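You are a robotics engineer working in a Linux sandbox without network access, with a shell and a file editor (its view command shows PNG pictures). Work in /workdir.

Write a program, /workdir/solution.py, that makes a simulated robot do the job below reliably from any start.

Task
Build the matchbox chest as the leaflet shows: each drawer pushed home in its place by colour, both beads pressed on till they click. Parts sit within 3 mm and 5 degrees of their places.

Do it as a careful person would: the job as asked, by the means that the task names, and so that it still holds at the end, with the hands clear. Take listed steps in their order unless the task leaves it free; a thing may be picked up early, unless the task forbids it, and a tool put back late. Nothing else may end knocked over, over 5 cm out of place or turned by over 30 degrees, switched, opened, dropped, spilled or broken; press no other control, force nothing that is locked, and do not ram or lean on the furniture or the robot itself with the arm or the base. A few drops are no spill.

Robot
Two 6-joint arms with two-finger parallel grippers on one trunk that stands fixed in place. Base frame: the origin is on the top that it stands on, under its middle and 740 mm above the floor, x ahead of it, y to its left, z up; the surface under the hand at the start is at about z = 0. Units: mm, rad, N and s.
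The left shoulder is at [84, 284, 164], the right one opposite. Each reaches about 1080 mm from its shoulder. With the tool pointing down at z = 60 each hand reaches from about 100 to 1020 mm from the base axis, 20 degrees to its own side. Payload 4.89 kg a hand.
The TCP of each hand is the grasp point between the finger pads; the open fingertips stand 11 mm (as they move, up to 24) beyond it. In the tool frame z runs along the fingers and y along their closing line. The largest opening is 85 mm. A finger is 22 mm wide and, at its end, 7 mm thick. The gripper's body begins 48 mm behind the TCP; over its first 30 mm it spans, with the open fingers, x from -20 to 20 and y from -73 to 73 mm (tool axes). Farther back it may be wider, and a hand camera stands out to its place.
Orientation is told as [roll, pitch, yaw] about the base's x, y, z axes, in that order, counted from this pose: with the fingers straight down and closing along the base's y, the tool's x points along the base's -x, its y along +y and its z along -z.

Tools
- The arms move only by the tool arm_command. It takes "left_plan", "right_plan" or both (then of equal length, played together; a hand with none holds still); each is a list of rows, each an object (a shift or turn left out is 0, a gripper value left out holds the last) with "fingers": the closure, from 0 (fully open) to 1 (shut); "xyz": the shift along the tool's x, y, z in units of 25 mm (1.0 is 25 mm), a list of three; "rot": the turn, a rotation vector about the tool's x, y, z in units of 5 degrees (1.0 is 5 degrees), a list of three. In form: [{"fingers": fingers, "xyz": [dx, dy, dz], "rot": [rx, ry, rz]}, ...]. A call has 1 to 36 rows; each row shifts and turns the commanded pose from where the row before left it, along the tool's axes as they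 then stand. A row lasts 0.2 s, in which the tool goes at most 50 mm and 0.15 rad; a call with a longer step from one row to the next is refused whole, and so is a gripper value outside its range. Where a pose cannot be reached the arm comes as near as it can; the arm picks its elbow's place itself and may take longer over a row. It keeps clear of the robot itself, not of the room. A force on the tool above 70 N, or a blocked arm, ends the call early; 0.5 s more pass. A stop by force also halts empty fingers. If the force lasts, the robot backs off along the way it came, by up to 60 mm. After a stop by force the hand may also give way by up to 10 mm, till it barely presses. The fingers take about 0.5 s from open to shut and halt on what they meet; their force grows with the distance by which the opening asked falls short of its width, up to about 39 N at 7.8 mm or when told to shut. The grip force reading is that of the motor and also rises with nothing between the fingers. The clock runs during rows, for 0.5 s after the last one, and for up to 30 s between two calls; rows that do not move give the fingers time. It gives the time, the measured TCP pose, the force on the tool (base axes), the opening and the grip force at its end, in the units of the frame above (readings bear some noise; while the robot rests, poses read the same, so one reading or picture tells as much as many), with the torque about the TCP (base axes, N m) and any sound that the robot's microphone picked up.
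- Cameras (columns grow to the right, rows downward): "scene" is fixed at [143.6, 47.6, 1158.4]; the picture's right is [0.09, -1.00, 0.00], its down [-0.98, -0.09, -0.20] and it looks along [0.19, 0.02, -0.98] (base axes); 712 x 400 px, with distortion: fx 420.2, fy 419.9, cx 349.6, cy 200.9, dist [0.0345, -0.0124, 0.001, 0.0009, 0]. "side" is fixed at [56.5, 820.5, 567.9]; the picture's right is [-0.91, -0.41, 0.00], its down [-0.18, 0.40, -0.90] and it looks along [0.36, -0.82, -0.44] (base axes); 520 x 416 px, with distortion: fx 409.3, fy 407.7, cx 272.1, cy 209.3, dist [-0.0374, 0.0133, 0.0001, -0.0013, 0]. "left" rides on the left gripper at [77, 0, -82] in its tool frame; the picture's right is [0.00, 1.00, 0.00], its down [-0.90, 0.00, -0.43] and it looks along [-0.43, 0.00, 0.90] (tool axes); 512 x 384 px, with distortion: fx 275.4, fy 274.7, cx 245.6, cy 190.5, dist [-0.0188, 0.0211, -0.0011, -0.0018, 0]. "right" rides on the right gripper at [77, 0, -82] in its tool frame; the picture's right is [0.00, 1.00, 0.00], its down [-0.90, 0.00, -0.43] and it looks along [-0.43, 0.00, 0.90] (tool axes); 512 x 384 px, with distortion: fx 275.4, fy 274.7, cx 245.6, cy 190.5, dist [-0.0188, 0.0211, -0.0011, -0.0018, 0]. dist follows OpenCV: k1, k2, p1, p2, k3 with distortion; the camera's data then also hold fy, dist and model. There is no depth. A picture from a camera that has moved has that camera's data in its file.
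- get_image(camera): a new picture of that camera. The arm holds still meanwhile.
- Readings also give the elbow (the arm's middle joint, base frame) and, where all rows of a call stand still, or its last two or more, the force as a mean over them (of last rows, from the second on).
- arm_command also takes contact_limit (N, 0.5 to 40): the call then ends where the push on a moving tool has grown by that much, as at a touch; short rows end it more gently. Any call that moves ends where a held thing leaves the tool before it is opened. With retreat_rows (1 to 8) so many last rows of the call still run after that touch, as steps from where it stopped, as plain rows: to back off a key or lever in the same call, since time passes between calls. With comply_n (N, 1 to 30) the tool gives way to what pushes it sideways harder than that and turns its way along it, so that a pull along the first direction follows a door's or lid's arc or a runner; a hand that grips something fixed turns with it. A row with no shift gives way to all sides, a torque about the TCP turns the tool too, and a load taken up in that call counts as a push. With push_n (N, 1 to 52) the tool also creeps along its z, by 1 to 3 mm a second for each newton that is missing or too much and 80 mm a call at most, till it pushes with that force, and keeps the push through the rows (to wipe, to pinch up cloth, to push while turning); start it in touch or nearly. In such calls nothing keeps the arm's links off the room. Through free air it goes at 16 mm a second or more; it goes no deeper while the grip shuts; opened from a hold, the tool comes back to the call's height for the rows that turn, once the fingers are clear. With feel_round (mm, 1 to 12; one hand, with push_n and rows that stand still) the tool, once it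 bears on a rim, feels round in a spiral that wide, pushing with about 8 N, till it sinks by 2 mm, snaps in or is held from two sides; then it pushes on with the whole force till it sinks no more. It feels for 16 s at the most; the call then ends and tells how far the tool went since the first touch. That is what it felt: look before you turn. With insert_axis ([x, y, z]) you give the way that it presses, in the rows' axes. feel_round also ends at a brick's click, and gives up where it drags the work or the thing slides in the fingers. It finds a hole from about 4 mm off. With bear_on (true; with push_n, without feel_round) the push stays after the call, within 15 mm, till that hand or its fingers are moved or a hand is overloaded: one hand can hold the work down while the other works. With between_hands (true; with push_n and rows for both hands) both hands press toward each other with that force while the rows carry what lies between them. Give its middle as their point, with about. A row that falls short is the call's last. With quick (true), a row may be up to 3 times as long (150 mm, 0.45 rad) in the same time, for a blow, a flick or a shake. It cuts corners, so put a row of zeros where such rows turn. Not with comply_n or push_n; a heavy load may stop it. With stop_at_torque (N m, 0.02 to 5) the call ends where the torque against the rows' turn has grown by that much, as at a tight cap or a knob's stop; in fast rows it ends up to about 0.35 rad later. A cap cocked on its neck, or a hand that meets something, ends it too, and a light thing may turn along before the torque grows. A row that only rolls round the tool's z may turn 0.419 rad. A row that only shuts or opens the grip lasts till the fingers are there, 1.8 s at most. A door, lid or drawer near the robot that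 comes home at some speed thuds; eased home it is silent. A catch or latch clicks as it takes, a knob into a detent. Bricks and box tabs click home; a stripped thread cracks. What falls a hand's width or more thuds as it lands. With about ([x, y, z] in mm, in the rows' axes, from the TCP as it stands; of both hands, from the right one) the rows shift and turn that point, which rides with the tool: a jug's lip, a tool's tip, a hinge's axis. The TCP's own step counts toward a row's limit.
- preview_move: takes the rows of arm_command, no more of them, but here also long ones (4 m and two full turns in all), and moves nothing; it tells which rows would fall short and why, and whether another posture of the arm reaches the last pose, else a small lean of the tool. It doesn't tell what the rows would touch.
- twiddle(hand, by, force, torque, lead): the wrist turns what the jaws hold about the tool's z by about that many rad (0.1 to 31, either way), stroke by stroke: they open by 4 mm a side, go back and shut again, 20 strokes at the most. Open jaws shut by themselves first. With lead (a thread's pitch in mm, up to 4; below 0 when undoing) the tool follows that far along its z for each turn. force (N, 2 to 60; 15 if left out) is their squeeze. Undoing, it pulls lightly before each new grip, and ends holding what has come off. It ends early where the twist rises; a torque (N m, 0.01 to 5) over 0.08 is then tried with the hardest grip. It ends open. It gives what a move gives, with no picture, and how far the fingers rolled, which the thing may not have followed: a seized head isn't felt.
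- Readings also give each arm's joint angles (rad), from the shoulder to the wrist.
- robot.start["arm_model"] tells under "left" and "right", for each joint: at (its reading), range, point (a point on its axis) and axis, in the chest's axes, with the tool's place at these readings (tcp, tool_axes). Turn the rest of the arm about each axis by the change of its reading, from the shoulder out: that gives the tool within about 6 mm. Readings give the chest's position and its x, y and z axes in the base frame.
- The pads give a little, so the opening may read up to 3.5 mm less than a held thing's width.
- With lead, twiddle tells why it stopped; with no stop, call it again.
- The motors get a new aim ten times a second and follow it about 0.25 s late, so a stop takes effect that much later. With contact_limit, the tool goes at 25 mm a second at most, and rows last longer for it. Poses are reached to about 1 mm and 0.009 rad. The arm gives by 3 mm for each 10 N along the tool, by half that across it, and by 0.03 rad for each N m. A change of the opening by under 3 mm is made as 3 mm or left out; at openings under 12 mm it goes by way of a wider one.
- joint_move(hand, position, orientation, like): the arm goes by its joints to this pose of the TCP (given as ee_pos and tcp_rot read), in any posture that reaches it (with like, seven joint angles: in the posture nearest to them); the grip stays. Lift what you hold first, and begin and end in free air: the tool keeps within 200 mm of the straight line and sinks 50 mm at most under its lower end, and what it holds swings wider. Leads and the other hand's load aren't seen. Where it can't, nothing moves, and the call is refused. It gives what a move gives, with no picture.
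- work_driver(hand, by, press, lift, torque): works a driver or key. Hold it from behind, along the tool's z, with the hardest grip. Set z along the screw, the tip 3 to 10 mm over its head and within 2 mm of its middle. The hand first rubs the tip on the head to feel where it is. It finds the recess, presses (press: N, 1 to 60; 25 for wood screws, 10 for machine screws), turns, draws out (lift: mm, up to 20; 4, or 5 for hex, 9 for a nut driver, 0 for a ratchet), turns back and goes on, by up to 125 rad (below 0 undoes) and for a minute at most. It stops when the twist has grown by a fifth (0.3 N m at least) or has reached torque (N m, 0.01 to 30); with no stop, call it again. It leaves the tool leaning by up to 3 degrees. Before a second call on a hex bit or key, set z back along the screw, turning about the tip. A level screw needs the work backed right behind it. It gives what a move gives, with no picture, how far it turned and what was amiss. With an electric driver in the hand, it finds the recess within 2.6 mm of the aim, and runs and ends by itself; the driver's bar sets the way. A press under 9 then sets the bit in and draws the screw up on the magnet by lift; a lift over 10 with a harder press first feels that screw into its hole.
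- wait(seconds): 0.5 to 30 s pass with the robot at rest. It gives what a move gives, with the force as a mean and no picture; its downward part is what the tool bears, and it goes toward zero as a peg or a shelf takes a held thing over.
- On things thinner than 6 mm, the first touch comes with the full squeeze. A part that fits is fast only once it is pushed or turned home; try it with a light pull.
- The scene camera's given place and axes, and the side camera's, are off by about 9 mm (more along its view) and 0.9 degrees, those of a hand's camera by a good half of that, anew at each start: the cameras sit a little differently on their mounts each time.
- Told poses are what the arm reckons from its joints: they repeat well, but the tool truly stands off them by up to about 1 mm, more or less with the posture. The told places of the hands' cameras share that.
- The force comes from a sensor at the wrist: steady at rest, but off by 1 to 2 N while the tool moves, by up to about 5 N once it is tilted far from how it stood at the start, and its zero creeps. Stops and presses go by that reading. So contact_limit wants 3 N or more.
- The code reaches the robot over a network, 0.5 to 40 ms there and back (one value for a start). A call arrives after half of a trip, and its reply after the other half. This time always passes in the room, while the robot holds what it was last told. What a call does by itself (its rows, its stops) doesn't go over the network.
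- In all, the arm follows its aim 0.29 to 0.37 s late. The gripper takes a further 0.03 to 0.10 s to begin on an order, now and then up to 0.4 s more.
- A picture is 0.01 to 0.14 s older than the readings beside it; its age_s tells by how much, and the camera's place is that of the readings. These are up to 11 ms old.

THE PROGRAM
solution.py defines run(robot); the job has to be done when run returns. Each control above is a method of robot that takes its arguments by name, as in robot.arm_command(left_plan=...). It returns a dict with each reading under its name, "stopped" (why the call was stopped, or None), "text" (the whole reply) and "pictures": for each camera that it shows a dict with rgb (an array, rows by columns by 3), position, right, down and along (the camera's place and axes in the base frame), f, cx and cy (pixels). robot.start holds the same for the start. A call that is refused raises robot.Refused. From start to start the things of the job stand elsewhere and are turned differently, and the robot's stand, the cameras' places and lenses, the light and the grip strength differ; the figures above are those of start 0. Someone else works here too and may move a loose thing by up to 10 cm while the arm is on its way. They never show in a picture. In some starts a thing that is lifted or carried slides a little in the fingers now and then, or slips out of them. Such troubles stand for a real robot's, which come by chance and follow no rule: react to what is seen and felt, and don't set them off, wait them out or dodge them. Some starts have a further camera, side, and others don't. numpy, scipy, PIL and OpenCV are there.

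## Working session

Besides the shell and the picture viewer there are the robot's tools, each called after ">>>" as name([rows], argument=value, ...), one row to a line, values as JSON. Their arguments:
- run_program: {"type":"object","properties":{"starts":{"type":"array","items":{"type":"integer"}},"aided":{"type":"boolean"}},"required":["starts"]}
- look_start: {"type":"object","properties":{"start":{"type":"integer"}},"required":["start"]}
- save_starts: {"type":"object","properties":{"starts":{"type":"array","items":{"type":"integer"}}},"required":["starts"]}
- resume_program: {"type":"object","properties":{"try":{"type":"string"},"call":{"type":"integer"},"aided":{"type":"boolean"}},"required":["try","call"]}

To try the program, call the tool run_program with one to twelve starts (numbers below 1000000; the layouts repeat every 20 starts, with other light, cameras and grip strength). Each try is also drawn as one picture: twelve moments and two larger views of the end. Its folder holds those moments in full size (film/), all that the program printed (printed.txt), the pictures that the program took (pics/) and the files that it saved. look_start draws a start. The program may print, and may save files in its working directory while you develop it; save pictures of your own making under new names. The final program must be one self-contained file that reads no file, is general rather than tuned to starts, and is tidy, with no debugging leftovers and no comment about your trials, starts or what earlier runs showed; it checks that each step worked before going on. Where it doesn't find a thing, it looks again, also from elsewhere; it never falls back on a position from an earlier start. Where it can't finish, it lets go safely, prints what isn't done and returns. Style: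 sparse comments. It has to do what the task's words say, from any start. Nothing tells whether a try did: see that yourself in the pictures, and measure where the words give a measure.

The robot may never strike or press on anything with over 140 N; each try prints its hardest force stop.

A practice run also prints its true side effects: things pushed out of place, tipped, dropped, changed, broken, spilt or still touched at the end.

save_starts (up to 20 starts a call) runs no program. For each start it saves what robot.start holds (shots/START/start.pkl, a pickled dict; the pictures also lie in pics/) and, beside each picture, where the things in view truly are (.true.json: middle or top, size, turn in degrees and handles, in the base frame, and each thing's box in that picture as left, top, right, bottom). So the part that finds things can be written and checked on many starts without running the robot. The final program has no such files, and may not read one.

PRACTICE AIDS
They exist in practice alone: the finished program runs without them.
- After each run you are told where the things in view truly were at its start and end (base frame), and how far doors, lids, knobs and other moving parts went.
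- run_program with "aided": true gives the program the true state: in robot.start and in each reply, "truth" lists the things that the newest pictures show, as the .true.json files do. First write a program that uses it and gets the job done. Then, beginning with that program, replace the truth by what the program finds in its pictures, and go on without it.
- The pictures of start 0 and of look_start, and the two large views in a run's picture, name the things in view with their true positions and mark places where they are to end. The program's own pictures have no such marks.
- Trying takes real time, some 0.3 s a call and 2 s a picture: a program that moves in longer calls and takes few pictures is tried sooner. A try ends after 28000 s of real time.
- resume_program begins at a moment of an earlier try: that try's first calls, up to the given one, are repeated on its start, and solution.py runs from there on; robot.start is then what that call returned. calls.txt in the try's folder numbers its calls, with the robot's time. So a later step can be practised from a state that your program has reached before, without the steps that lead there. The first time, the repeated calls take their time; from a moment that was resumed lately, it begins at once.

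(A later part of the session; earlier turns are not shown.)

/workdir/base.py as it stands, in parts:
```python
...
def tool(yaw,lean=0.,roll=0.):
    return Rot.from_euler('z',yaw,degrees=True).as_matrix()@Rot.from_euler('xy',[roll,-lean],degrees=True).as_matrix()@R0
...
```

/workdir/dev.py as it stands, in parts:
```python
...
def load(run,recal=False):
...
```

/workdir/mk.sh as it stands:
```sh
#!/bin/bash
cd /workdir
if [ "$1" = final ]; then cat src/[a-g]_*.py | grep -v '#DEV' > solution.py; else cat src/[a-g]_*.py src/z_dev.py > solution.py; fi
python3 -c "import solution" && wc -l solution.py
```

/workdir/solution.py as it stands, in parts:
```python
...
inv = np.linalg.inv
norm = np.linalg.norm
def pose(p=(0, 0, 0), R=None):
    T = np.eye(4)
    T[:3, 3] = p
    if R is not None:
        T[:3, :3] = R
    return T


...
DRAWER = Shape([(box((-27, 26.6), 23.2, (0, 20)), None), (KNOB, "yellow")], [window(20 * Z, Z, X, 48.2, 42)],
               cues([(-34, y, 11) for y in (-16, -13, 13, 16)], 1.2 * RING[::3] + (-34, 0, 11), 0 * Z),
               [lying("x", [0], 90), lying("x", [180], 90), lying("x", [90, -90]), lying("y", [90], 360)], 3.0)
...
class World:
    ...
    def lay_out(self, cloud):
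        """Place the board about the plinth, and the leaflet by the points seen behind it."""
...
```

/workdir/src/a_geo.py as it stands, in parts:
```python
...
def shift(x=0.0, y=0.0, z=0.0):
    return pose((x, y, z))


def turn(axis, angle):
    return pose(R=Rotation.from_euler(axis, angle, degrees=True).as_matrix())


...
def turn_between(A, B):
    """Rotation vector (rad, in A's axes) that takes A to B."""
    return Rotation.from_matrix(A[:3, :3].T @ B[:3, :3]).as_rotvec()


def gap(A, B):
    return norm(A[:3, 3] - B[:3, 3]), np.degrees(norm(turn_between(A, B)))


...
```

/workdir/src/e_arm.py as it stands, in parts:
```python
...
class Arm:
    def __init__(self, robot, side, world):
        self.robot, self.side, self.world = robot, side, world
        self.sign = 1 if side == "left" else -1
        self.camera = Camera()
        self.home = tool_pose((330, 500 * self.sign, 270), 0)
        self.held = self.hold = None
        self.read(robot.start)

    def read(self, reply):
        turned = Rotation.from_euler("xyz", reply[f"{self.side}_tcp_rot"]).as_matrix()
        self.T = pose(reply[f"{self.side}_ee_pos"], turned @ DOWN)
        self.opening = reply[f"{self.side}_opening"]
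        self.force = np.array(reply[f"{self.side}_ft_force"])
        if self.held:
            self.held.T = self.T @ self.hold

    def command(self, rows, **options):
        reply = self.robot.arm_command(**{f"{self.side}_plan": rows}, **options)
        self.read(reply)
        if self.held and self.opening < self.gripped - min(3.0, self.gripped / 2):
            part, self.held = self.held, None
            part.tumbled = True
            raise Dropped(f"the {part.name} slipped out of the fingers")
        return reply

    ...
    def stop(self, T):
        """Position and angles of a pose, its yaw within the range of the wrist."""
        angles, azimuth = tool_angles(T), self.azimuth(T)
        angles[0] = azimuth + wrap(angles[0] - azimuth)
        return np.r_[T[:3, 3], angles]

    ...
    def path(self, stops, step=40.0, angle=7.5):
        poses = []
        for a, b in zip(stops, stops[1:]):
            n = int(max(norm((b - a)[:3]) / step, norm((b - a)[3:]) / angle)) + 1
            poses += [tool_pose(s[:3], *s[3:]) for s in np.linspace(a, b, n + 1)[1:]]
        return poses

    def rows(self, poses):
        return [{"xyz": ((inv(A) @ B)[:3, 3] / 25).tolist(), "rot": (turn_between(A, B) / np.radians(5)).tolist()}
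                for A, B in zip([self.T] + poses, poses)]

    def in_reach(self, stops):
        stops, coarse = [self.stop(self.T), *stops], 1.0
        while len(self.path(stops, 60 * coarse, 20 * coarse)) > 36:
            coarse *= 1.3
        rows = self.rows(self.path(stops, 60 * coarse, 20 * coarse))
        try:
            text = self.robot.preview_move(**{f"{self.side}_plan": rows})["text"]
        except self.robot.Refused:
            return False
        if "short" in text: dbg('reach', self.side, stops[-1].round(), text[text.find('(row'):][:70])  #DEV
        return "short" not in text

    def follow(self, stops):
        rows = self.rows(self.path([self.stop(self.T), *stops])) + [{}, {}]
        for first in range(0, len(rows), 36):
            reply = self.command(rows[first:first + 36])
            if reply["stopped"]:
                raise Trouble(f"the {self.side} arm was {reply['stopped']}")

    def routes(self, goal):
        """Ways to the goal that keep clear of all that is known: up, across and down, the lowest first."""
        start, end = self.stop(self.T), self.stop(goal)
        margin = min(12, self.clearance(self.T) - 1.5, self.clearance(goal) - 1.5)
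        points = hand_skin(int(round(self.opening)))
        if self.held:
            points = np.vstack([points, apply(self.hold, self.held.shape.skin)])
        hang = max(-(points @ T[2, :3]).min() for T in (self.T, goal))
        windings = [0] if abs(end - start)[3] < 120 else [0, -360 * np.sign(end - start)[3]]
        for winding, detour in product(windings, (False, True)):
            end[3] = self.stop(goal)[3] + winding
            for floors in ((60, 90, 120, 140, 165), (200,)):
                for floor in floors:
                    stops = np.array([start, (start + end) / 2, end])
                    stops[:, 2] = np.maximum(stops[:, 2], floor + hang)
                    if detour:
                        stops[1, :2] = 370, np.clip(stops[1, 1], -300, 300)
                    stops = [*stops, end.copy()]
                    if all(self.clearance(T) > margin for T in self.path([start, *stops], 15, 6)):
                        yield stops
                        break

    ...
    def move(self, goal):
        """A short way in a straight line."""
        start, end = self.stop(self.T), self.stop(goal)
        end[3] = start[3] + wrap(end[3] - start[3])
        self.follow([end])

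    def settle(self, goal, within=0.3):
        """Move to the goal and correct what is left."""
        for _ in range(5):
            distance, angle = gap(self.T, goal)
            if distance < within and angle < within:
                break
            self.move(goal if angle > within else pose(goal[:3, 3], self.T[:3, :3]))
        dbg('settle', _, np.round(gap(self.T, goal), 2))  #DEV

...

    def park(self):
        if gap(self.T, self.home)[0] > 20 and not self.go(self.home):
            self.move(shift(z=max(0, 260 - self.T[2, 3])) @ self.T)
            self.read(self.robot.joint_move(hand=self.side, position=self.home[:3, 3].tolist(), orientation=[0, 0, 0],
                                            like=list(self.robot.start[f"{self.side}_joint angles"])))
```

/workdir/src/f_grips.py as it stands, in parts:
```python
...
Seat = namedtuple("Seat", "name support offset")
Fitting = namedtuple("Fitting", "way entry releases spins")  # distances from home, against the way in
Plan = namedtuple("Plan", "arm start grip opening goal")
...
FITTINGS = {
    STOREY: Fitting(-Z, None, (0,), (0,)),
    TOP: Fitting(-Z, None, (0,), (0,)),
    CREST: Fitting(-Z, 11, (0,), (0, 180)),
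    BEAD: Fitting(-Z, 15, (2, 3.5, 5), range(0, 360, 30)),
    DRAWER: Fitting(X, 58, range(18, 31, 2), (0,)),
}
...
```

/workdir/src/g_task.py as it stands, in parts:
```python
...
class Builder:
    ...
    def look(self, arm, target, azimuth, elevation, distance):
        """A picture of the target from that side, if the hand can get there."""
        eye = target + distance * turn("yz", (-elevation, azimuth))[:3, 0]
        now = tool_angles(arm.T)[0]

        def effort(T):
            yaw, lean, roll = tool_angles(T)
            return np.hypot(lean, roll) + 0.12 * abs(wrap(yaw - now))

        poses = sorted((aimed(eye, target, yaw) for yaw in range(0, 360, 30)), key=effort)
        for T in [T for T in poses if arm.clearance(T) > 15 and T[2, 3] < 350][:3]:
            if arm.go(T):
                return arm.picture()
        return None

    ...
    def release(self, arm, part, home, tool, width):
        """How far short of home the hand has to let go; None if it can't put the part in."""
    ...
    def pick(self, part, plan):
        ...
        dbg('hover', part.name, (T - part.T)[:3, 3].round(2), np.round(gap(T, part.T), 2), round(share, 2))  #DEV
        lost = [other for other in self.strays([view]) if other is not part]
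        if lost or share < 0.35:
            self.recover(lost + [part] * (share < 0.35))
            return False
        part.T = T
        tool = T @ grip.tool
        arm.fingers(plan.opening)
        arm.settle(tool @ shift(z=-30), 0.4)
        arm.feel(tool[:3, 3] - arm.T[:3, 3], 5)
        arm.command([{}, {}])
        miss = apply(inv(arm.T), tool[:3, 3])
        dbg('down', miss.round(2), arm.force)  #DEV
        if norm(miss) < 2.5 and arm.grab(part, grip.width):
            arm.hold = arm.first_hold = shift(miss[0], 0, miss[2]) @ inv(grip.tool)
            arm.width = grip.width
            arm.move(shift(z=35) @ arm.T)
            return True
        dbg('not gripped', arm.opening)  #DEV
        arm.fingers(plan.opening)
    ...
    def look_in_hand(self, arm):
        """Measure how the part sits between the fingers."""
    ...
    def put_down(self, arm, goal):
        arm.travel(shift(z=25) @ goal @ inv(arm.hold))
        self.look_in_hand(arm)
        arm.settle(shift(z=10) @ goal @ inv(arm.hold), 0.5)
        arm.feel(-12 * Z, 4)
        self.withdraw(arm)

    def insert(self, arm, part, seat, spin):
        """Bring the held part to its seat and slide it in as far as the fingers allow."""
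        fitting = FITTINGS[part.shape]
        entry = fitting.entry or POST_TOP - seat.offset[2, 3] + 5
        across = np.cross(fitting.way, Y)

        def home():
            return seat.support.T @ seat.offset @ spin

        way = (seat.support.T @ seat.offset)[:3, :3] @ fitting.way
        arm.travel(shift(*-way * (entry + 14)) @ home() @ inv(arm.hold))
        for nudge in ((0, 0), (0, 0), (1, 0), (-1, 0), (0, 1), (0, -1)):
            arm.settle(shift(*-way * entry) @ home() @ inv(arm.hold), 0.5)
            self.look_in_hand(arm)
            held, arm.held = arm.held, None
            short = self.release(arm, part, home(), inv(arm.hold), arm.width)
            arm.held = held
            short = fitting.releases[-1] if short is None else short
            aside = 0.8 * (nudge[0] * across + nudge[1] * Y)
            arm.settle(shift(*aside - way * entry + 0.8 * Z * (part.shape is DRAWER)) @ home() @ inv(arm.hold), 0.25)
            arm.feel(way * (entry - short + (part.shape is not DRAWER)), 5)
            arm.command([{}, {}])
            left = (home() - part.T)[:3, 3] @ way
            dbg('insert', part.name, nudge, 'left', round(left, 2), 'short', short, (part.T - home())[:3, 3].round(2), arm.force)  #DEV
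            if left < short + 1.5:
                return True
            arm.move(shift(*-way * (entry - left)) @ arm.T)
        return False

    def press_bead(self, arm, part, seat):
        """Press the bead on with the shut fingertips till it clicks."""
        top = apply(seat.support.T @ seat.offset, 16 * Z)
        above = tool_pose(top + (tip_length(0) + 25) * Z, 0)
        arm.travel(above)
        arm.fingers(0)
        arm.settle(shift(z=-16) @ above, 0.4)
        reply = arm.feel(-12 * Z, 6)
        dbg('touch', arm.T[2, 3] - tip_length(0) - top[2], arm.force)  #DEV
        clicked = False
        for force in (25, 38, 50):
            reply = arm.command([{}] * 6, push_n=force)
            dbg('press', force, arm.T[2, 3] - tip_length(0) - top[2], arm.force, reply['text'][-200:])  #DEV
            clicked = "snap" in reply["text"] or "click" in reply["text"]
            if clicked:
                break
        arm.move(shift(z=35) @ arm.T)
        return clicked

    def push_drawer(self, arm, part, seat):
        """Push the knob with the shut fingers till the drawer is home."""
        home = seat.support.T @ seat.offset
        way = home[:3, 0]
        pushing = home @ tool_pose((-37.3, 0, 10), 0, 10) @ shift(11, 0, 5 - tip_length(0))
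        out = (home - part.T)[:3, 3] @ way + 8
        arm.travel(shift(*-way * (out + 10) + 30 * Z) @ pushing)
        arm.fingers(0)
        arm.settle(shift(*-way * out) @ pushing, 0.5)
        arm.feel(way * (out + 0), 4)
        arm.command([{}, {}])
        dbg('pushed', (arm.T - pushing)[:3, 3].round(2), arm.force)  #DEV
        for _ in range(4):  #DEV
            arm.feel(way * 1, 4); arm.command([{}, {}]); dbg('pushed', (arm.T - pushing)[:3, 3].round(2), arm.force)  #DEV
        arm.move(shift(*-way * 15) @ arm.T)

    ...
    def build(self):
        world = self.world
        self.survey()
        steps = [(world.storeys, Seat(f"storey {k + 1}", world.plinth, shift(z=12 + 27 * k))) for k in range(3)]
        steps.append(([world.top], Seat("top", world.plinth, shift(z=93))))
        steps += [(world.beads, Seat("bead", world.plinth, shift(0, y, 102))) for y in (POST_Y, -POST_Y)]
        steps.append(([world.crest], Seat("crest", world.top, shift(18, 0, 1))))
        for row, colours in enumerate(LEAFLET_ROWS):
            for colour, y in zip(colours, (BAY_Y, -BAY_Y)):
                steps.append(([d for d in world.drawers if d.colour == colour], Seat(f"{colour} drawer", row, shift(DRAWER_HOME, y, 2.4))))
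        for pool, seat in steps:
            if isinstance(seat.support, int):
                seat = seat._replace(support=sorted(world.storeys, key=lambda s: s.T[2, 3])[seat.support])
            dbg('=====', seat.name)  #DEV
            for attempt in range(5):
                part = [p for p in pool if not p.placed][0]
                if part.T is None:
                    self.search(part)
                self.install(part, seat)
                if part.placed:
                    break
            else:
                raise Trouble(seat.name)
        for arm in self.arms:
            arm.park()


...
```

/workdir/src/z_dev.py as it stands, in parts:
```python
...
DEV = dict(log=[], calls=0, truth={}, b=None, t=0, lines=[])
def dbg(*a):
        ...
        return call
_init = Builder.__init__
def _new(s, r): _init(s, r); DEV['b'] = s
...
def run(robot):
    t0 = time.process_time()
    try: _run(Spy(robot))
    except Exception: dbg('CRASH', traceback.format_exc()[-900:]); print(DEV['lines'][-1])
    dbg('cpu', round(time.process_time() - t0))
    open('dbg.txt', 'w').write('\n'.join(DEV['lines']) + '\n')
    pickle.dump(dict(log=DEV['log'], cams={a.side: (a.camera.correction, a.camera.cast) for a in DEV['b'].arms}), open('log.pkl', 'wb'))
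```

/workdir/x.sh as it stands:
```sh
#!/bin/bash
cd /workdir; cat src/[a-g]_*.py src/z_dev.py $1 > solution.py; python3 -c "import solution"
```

>>> resume_program(try="011_start0", call=160)

```text
start 0: the program ran to its end; ended at 361 s after 108 calls; force stops 0; side effects: chest storey is still touched; picture: runs/013_start0/film.png
truly, at the start (base frame, mm): chest storey middle [483.0, 49.0, 26.0], turned 107.0 degrees; matchbox drawer middle [464.0, -279.0, 22.0], turned -56.0 degrees; matchbox drawer middle [439.0, -362.0, 22.0], turned -90.0 degrees; chest storey middle [376.0, 75.0, 26.0], turned -90.0 degrees; matchbox drawer middle [390.0, -463.0, 22.0], turned -170.0 degrees; matchbox drawer middle [326.0, -284.0, 22.0], turned -147.0 degrees; chest storey middle [240.0, 102.0, 26.0], turned -75.0 degrees; matchbox drawer middle [314.0, -362.0, 22.0], turned -90.0 degrees; matchbox drawer middle [286.0, -448.0, 22.0], turned 144.0 degrees; chest top middle [462.0, 228.0, 17.0], turned -23.0 degrees; crest middle [284.0, 225.0, 33.0], turned -90.0 degrees; corner bead middle [254.0, -15.0, 20.0], turned -165.0 degrees; corner bead middle [195.0, -88.0, 8.0], turned -40.0 degrees; chest kit leaflet middle [642.0, -137.0, 133.0], turned -91.0 degrees; chest plinth middle [389.0, -120.0, 68.0], turned -90.0 degrees; chest kit board middle [374.0, -120.0, 11.0], turned -90.0 degrees
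truly, at the end (base frame, mm): chest storey middle [483.0, 49.0, 26.0], turned 107.0 degrees; matchbox drawer middle [464.0, -279.0, 22.0], turned -56.0 degrees; matchbox drawer middle [439.0, -362.0, 22.0], turned -90.0 degrees; chest storey middle [388.0, -121.0, 142.0], turned -90.0 degrees; matchbox drawer middle [390.0, -463.0, 22.0], turned -170.0 degrees; matchbox drawer middle [326.0, -284.0, 22.0], turned -147.0 degrees; chest storey middle [389.0, -121.0, 38.0], turned -90.0 degrees; matchbox drawer middle [314.0, -362.0, 22.0], turned -90.0 degrees; matchbox drawer middle [286.0, -448.0, 22.0], turned 144.0 degrees; chest top middle [462.0, 228.0, 17.0], turned -23.0 degrees; crest middle [284.0, 225.0, 33.0], turned -90.0 degrees; corner bead middle [254.0, -15.0, 20.0], turned -165.0 degrees; corner bead middle [195.0, -88.0, 8.0], turned -40.0 degrees; chest plinth middle [389.0, -120.0, 68.0], turned -90.0 degrees; chest kit board middle [374.0, -120.0, 11.0], turned -90.0 degrees; chest kit leaflet middle [642.0, -137.0, 133.0], turned -91.0 degrees
```

```bash
cd /workdir; cat $(ls -d runs/* | tail -1)/dbg.txt | cut -d']' -f2- | sed "s/'//g"
```

```text
 {contact_limit: 5} [0, 0, 0] from [ 0.   0.1 -0.1] to [  0.1   0.  -13.4] [-0.3 -0.3  0.5] False [0. 0. 0.]
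 {contact_limit: 5} [1, 0, 0] from [0.9 0.5 0.2] to [  0.6   0.2 -14.2] [-0.4 -0.3  1.1] False [0. 0. 0.]
 {contact_limit: 5} [-1, 0, 0] from [-1.   0.2  0.4] to [ -0.9   0.1 -14.1] [-0.4 -0.4  0.5] False [0. 0. 0.]
 {contact_limit: 5} [0, 1, 0] from [ 0.   1.1 -0.1] to [ -0.5   0.5 -14.1] [-0.1 -1.2  0.1] False [0. 0. 0.]
 {contact_limit: 5} [0, -1, 0] from [ 0.5 -1.4 -0.3] to [ 0.6 -0.9 -5.6] [-0.2 -0.6  0.9] True [-0.   0.1 -0. ]
 {contact_limit: 5} [2, 0, 0] from [ 1.9  0.3 -0.1] to [ 1.9  0.  -4.3] [-0.6 -1.   1.8] True [-0.   0.2 -0. ]
 {contact_limit: 5} [-2, 0, 0] from [-2.3 -0.2  0.6] to [-1.9 -0.6 -4.3] [-0.2 -1.4  1.3] True [-0.   0.1 -0. ]
 {contact_limit: 5} [0, 2, 0] from [-0.2  2.1  0. ] to [ 0.   1.6 -4.6] [-0.8 -1.   1.7] True [-0.   0.1 -0. ]
 {contact_limit: 5} [0, -2, 0] from [ 0.3 -1.9  0.1] to [ 0.5 -1.3 -5.8] [-0.6 -0.1  0.7] True [ 0.1  0.  -0. ]
 {contact_limit: 15} [0, 0, 0] from [-0.3 -0.3 -0.3] to [  0.1  -0.4 -13.9] [ 0.  -0.9  0.5] False [0. 0. 0.]
 {contact_limit: 15} [1, 0, 0] from [ 0.9  0.3 -0.1] to [  0.7   0.  -14. ] [-0.7 -0.7  0.4] False [0. 0. 0.]
 {contact_limit: 15} [-1, 0, 0] from [-0.9  0.  -0.1] to [ -0.7   0.1 -14.1] [-0.4 -0.3  0. ] False [0. 0. 0.]
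 {contact_limit: 15} [0, 1, 0] from [ 0.1  0.4 -0.4] to [  0.3   0.1 -13.8] [-0.6 -0.8  0.2] False [0. 0. 0.]
 {contact_limit: 15} [0, -1, 0] from [-0.2 -1.  -0.5] to [  0.1  -1.1 -14.3] [-0.6 -0.4  0.4] False [0. 0. 0.]
 {contact_limit: 15} [2, 0, 0] from [ 2.  -0.1 -0.3] to [ 2.1 -0.2 -4.6] [-0.3 -0.7  1.8] True [ 0.   0.1 -0.1]
 {contact_limit: 15} [-2, 0, 0] from [-2.   0.6 -0.3] to [-1.8  0.3 -4.6] [-0.7 -0.4  1.6] True [-0.   0.1 -0. ]
 {contact_limit: 15} [0, 2, 0] from [ 0.1  1.7 -0.1] to [ 0.3  1.6 -4.5] [-0.6 -0.6  1.4] True [-0.   0.1 -0. ]
 {contact_limit: 15} [0, -2, 0] from [-0.3 -1.5 -0.5] to [ -0.2  -1.5 -14.5] [-0.4  0.5  0.4] False [0. 0. 0.]
 {contact_limit: 15, comply_n: 2} [0, 0, 0] from [-0.3  0.6  0. ] to [ -0.2   0.3 -14. ] [-0.6 -0.9  0.4] False [0. 0. 0.]
 {contact_limit: 15, comply_n: 2} [1, 0, 0] from [ 1.2  0.6 -0.1] to [ 1.5 -0.1 -6. ] [-0.9 -1.3  0. ] True [ 0.  -0.2  0. ]
 {contact_limit: 15, comply_n: 2} [-1, 0, 0] from [-1.9 -0.1 -0.5] to [-2.4  0.3 -9. ] [ 0.  -0.5 -0.2] False [0.1 0.5 0.1]
 {contact_limit: 15, comply_n: 2} [0, 1, 0] from [0.5 0.8 0.3] to [ 0.7  0.6 -5.3] [-0.3 -1.2  2.2] True [0. 0. 0.]
 {contact_limit: 15, comply_n: 2} [0, -1, 0] from [ 0.  -1.4 -0.4] to [  0.3  -1.3 -13.9] [-0.4 -0.7  0.2] False [0. 0. 0.]
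 {contact_limit: 15, comply_n: 2} [2, 0, 0] from [ 1.9  0.6 -0.2] to [ 1.9  0.6 -5. ] [ 0.1 -0.8  2.6] True [ 0.1  0.4 -0.1]
 {contact_limit: 15, comply_n: 2} [-2, 0, 0] from [-2.2  0.1  0.9] to [-2.   0.3 -4.9] [-0.5 -0.5  2.3] True [0. 0. 0.]
 {contact_limit: 15, comply_n: 2} [0, 2, 0] from [-0.6  1.9  0.1] to [-0.4  1.8 -4.9] [-0.5 -0.3  2.4] True [0. 0. 0.]
 {contact_limit: 15, comply_n: 2} [0, -2, 0] from [ 0.3 -2.   0.1] to [  0.2  -1.5 -14.2] [-0.5 -0.3  0.4] False [0. 0. 0.]
 cpu 0
```

```bash
cd /workdir && cat > x/a.py <<'E'
def _run(robot):
    B=Builder(robot);arm=B.left;T0=shift(z=40)@arm.T;C=arm.T.copy();rng=np.random.default_rng(0)
    def go(G,**k):
        nonlocal C
        n=int(max(gap(C,G)[0]/30,gap(C,G)[1]/7))+1;m=arm.T;arm.T=C
        rows=arm.rows(arm.path([arm.stop(C),arm.stop(G)]));arm.T=m
        arm.command(rows+[{},{}],**k);C=G
        dbg((arm.T-C)[:3,3].round(1),(C[:3,:3]@np.degrees(turn_between(C,arm.T))).round(2))
    for i in range(12):go(shift(*rng.uniform(-20,20,3))@T0)
    dbg('rot')
    for i in range(16):go(shift(*rng.uniform(-20,20,3))@T0@turn('xyz',rng.uniform(-8,8,3)))
    dbg('same')
    for i in range(8):go(shift(z=10*(i%2))@T0)
E
./x.sh x/a.py
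```

```text
(no output)
```

>>> resume_program(try="011_start0", call=160)

```text
start 0: the program ran to its end; ended at 247 s after 36 calls; force stops 0; side effects: chest storey is still touched; picture: runs/014_start0/film.png
truly, at the start (base frame, mm): chest storey middle [483.0, 49.0, 26.0], turned 107.0 degrees; matchbox drawer middle [464.0, -279.0, 22.0], turned -56.0 degrees; matchbox drawer middle [439.0, -362.0, 22.0], turned -90.0 degrees; chest storey middle [376.0, 75.0, 26.0], turned -90.0 degrees; matchbox drawer middle [390.0, -463.0, 22.0], turned -170.0 degrees; matchbox drawer middle [326.0, -284.0, 22.0], turned -147.0 degrees; chest storey middle [240.0, 102.0, 26.0], turned -75.0 degrees; matchbox drawer middle [314.0, -362.0, 22.0], turned -90.0 degrees; matchbox drawer middle [286.0, -448.0, 22.0], turned 144.0 degrees; chest top middle [462.0, 228.0, 17.0], turned -23.0 degrees; crest middle [284.0, 225.0, 33.0], turned -90.0 degrees; corner bead middle [254.0, -15.0, 20.0], turned -165.0 degrees; corner bead middle [195.0, -88.0, 8.0], turned -40.0 degrees; chest kit leaflet middle [642.0, -137.0, 133.0], turned -91.0 degrees; chest plinth middle [389.0, -120.0, 68.0], turned -90.0 degrees; chest kit board middle [374.0, -120.0, 11.0], turned -90.0 degrees
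truly, at the end (base frame, mm): chest storey middle [483.0, 49.0, 26.0], turned 107.0 degrees; matchbox drawer middle [464.0, -279.0, 22.0], turned -56.0 degrees; matchbox drawer middle [439.0, -362.0, 22.0], turned -90.0 degrees; chest storey middle [391.0, -121.0, 193.0], turned -90.0 degrees; matchbox drawer middle [390.0, -463.0, 22.0], turned -170.0 degrees; matchbox drawer middle [326.0, -284.0, 22.0], turned -147.0 degrees; chest storey middle [389.0, -119.0, 38.0], turned -90.0 degrees; matchbox drawer middle [314.0, -362.0, 22.0], turned -90.0 degrees; matchbox drawer middle [286.0, -448.0, 22.0], turned 144.0 degrees; chest top middle [462.0, 228.0, 17.0], turned -23.0 degrees; crest middle [284.0, 225.0, 33.0], turned -90.0 degrees; corner bead middle [254.0, -15.0, 20.0], turned -165.0 degrees; corner bead middle [195.0, -88.0, 8.0], turned -40.0 degrees; chest plinth middle [389.0, -120.0, 68.0], turned -90.0 degrees; chest kit board middle [374.0, -120.0, 11.0], turned -90.0 degrees; chest kit leaflet middle [642.0, -137.0, 133.0], turned -91.0 degrees
```

```bash
cd /workdir; cat $(ls -d runs/* | tail -1)/dbg.txt | cut -d']' -f2- | sed "s/'//g"
```

```text
 [-0.6  0.6  0.1] [0. 0. 0.]
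 [-0.3  0.1  0.1] [0. 0. 0.]
 [-0.5 -0.5 -0.1] [0. 0. 0.]
 [-0.5  0.1  0.5] [0. 0. 0.]
 [-0.6  0.2 -0.1] [0. 0. 0.]
 [-0.5 -0.4 -0.2] [0. 0. 0.]
 [-0.5 -0.5 -0. ] [0. 0. 0.]
 [-0.6 -0.1 -0.1] [0. 0. 0.]
 [-0.9 -0.1  0.2] [0. 0. 0.]
 [-0.5 -0.2  0.4] [0. 0. 0.]
 [-0.7  0.  -0. ] [0. 0. 0.]
 [-0.5 -0.3 -0. ] [0. 0. 0.]
 rot
 [-0.6  0.3  0.2] [-0.07 -0.01  0.08]
 [-0.7  0.1  0.6] [-0.21 -0.12  0.3 ]
 [-0.4 -0.1  0.4] [-0.19 -0.23 -0.13]
 [-0.4 -0.   0.1] [-0.15  0.15 -0.04]
 [-1.  -0.1  0.1] [-0.16 -0.2   0.28]
 [-0.7 -0.4  0.3] [-0.05 -0.19 -0.04]
 [-0.4 -0.3  0.8] [0.02 0.07 0.26]
 [-0.6 -0.3  0.3] [ 0.06 -0.1  -0.07]
 [-0.1 -0.4  0.7] [-0.25 -0.21  0.16]
 [-0.1 -0.4  0.2] [-0.07 -0.23 -0.07]
 [-0.4  0.2  0.2] [ 0.02 -0.04 -0.16]
 [-0.6 -0.   0.3] [-0.17 -0.24 -0.1 ]
 [-0.4 -0.2  0.3] [ 0.09 -0.19 -0.01]
 [-0.3 -0.1  0.3] [-0.19  0.19  0.16]
 [-0.7 -0.1  1.1] [-0.06  0.05  0.09]
 [-0.1 -0.3  0. ] [-0.23  0.01  0.3 ]
 same
 [-0.1 -0.3  0.3] [-0.17  0.   -0.06]
 [-0.2 -0.1  0.6] [-0.17  0.   -0.06]
 [-0.2 -0.2  0.1] [-0.17  0.   -0.06]
 [-0.1 -0.5  0.6] [-0.17  0.   -0.06]
 [-0.2 -0.2  0.5] [-0.17  0.   -0.06]
 [-0.2 -0.2  0.5] [-0.17  0.   -0.06]
 [-0.1 -0.5  0.5] [-0.17  0.   -0.06]
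 [ 0.3 -0.2  0.6] [-0.17  0.   -0.06]
 cpu 0
```

```bash
cd /workdir && python3 - <<'E'
p='src/e_arm.py';s=open(p).read()
s=s.replace("""        self.read(robot.start)

""","""        self.read(robot.start)
        self.aim = self.T  # the commanded pose, from which the rows count

""")
s=s.replace("""        reply = self.robot.arm_command(**{f"{self.side}_plan": rows}, **options)
        self.read(reply)
""","""        before, reply = self.T, self.robot.arm_command(**{f"{self.side}_plan": rows}, **options)
        self.read(reply)
        for row in rows:
            turned = Rotation.from_rotvec(np.multiply(row.get("rot", 0 * Z), 5), degrees=True)
            self.aim = self.aim @ pose(np.multiply(row.get("xyz", 0 * Z), 25), turned.as_matrix())
        distance, angle = gap(self.aim, self.T)
        if reply["stopped"] or distance > 1.5 or angle > 1:
            self.aim = self.T
        else:
            shifted, turned = 0.3 * (np.array(gap(before, self.T)) > 2)
            error = Rotation.from_rotvec(turned * turn_between(self.aim, self.T))
            self.aim = self.aim @ pose(shifted * (inv(self.aim) @ self.T)[:3, 3], error.as_matrix())
""")
s=s.replace("zip([self.T] + poses, poses)","zip([self.aim] + poses, poses)")
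s=s.replace("stops, coarse = [self.stop(self.T), *stops], 1.0","stops, coarse = [self.stop(self.aim), *stops], 1.0")
s=s.replace("self.rows(self.path([self.stop(self.T), *stops]))","self.rows(self.path([self.stop(self.aim), *stops]))")
s=s.replace("""        start, end = self.stop(self.T), self.stop(goal)
        end[3] = start""","""        start, end = self.stop(self.aim), self.stop(goal)
        end[3] = start""")
a=s.index("    def settle(");b=s.index("    def park")
s=s[:a]+'''    def settle(self, goal, way):
        """Come to the goal along the way, once more if the hand stands off that line."""
        for _ in range(4):
            self.move(shift(*-4 * way) @ goal)
            self.move(goal)
            if norm(np.cross((self.T - goal)[:3, 3], way)) < 0.6 and gap(self.T, goal)[1] < 0.55:
                break
        dbg('settle', _, (self.T - goal)[:3, 3].round(1), round(gap(self.T, goal)[1], 2))  #DEV

    def feel(self, way, limit):
        """Shift by way, till the push has grown by limit; tells whether it did."""
        n = int(norm(way) / 4) + 1
        reply = self.command([{"xyz": (way @ self.aim[:3, :3] / n / 25).tolist()}] * n + [{}, {}], contact_limit=limit)
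        return bool(reply["stopped"])

'''+s[b:]
s=s.replace("""like=list(self.robot.start[f"{self.side}_joint angles"])))""","""like=list(self.robot.start[f"{self.side}_joint angles"])))
            self.aim = self.T""")
open(p,'w').write(s)

p='src/f_grips.py';s=open(p).read()
s=s.replace('"way entry releases spins")','"way entry releases spins steps")')
s=s.replace("STOREY: Fitting(-Z, None, (0,), (0,)),","STOREY: Fitting(-Z, None, (0,), (0,), (1.3, 1.3)),")
s=s.replace("TOP: Fitting(-Z, None, (0,), (0,)),","TOP: Fitting(-Z, None, (0,), (0,), (1.3, 1.3)),")
s=s.replace("CREST: Fitting(-Z, 11, (0,), (0, 180)),","CREST: Fitting(-Z, 11, (0,), (0, 180), (0.6, 1.0)),")
s=s.replace("range(0, 360, 30)),\n    DRAWER","range(0, 360, 30), (0.8, 0.8)),\n    DRAWER")
s=s.replace("range(18, 31, 2), (0,)),","range(18, 31, 2), (0,), (1.2, 0.9)),")
s+="NUDGES = ((0, 0), (1, 0), (-1, 0), (0, 1), (0, -1), (0, 0), (1, 1), (-1, -1), (1, -1), (-1, 1), (0, 0), (2, 0), (-2, 0), (0, 2), (0, -2))\n"
open(p,'w').write(s)

p='src/g_task.py';s=open(p).read()
s=s.replace("""        arm.settle(tool @ shift(z=-30), 0.4)
        arm.feel(tool[:3, 3] - arm.T[:3, 3], 5)
        arm.command([{}, {}])
""","""        arm.move(tool @ shift(z=-30))
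        arm.feel(tool[:3, 3] - arm.aim[:3, 3], 5)
""")
s=s.replace("arm.settle(shift(z=10) @ goal @ inv(arm.hold), 0.5)","arm.move(shift(z=10) @ goal @ inv(arm.hold))")
a=s.index("        for nudge in ((0, 0), (0, 0)");b=s.index("            left = (home()")
s=s[:a]+'''        arm.move(shift(*-way * entry) @ home() @ inv(arm.hold))
        for nudge in NUDGES:
            if nudge == (0, 0):
                self.look_in_hand(arm)
            held, arm.held = arm.held, None
            short = self.release(arm, part, home(), inv(arm.hold), arm.width)
            arm.held = held
            short = fitting.releases[-1] if short is None else short
            aside = np.multiply(nudge, fitting.steps) @ (across, Y)
            arm.settle(shift(*aside - way * entry + 0.8 * Z * (part.shape is DRAWER)) @ home() @ inv(arm.hold), way)
            arm.feel(way * (entry - short + (part.shape is not DRAWER)), 7)
'''+s[b:]
s=s.replace("arm.settle(shift(z=-16) @ above, 0.4)","arm.move(shift(z=-16) @ above)")
s=s.replace("reply = arm.feel(-12 * Z, 6)","arm.feel(-12 * Z, 6)")
s=s.replace("arm.settle(shift(*-way * out) @ pushing, 0.5)","arm.move(shift(*-way * out) @ pushing)")
s=s.replace("""        arm.feel(way * (out + 0), 4)
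        arm.command([{}, {}])
""","""        arm.feel(way * (out + 0), 4)
""")
s=s.replace("arm.feel(way * 1, 4); arm.command([{}, {}]); dbg(","dbg(arm.feel(way * 1, 4), ")
s=s.replace("""            dbg('=====', seat.name)  #DEV
""","""            if checkpoint(self, seat): continue  #DEV
""")
open(p,'w').write(s)

p='src/z_dev.py';s=open(p).read()
s=s.replace("_init = Builder.__init__","""RESUME = None
def checkpoint(b, seat):
    DEV['step'] = DEV.get('step', -1) + 1
    if RESUME and DEV['step'] < RESUME['step']: return True
    dbg('=====', DEV['step'], seat.name); w = b.world
    DEV.setdefault('checks', {})[DEV['step']] = dict(step=DEV['step'], call=DEV['calls'], cams=[(a.camera.correction, a.camera.cast) for a in b.arms], board=w.board, leaflet=w.leaflet,
        parts=[(q.T, q.placed, q.tumbled) for q in [w.plinth] + w.loose])
_survey = Builder.survey
def _resume(b):
    if not RESUME: return _survey(b)
    w = b.world
    for a, (c, k) in zip(b.arms, RESUME['cams']): a.camera.correction, a.camera.cast = c, k
    w.plinth.T = RESUME['board']; w.lay_out(np.zeros((0, 3))); w.leaflet = RESUME['leaflet']
    for q, x in zip([w.plinth] + w.loose, RESUME['parts']): q.T, q.placed, q.tumbled = x
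Builder.survey = _resume
_init = Builder.__init__""")
s=s.replace("pickle.dump(dict(log=DEV['log'],","pickle.dump(DEV.get('checks'), open('checks.pkl', 'wb'))\n    pickle.dump(dict(log=DEV['log'],")
s=s.replace("print(DEV['lines'][-1])","print(DEV['lines'][-1][-200:])")
open(p,'w').write(s)
E
cat > rs.py <<'E'
import pickle,sys,glob,os
run=glob.glob(f'/workdir/runs/{sys.argv[1]}*')[0];c=pickle.load(open(run+'/checks.pkl','rb'))[int(sys.argv[2])]
os.system('./mk.sh');open('solution.py','a').write(f"\nRESUME = pickle.loads({pickle.dumps(c)!r})\n"+(open(sys.argv[3]).read() if len(sys.argv)>3 else ''));print(os.path.basename(run),'call',c['call'])
E
./mk.sh
```

```text
1404 solution.py
```

>>> run_program(starts=[0], aided=true)

```text
start 0: the program ran to its end; ended at 939 s after 770 calls; force stops 0; side effects: none; picture: runs/015_start0/film.png
truly, at the start (base frame, mm): chest storey middle [483.0, 49.0, 26.0], turned 107.0 degrees; matchbox drawer middle [464.0, -279.0, 22.0], turned -56.0 degrees; matchbox drawer middle [439.0, -362.0, 22.0], turned -90.0 degrees; chest storey middle [376.0, 75.0, 26.0], turned -90.0 degrees; matchbox drawer middle [390.0, -463.0, 22.0], turned -170.0 degrees; matchbox drawer middle [326.0, -284.0, 22.0], turned -147.0 degrees; chest storey middle [240.0, 102.0, 26.0], turned -75.0 degrees; matchbox drawer middle [314.0, -362.0, 22.0], turned -90.0 degrees; matchbox drawer middle [286.0, -448.0, 22.0], turned 144.0 degrees; chest top middle [462.0, 228.0, 17.0], turned -23.0 degrees; crest middle [284.0, 225.0, 33.0], turned -90.0 degrees; corner bead middle [254.0, -15.0, 20.0], turned -165.0 degrees; corner bead middle [195.0, -88.0, 8.0], turned -40.0 degrees; chest kit leaflet middle [642.0, -137.0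, 133.0], turned -91.0 degrees; chest plinth middle [389.0, -120.0, 68.0], turned -90.0 degrees; chest kit board middle [374.0, -120.0, 11.0], turned -90.0 degrees
truly, at the end (base frame, mm): chest storey middle [390.0, -120.0, 92.0], turned -90.0 degrees; matchbox drawer middle [384.0, -145.0, 64.0], turned -90.0 degrees; matchbox drawer middle [384.0, -95.0, 91.0], turned -90.0 degrees; chest storey middle [390.0, -120.0, 65.0], turned -90.0 degrees; matchbox drawer middle [384.0, -95.0, 64.0], turned -90.0 degrees; matchbox drawer middle [384.0, -96.0, 37.0], turned -90.0 degrees; chest storey middle [390.0, -120.0, 38.0], turned -90.0 degrees; matchbox drawer middle [384.0, -146.0, 37.0], turned -90.0 degrees; matchbox drawer middle [383.0, -146.0, 91.0], turned -90.0 degrees; chest top middle [390.0, -120.0, 110.0], turned -90.0 degrees; crest middle [408.0, -120.0, 126.0], turned -90.0 degrees; corner bead middle [389.0, -63.0, 122.0], turned -164.0 degrees; corner bead middle [389.0, -178.0, 122.0], turned -104.0 degrees; beech block middle [284.0, -695.0, 14.0], turned -90.0 degrees; stain bottle middle [164.0, -682.0, 39.0], turned -90.0 degrees; wax brush middle [169.0, -762.0, 45.0], turned -90.0 degrees
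```

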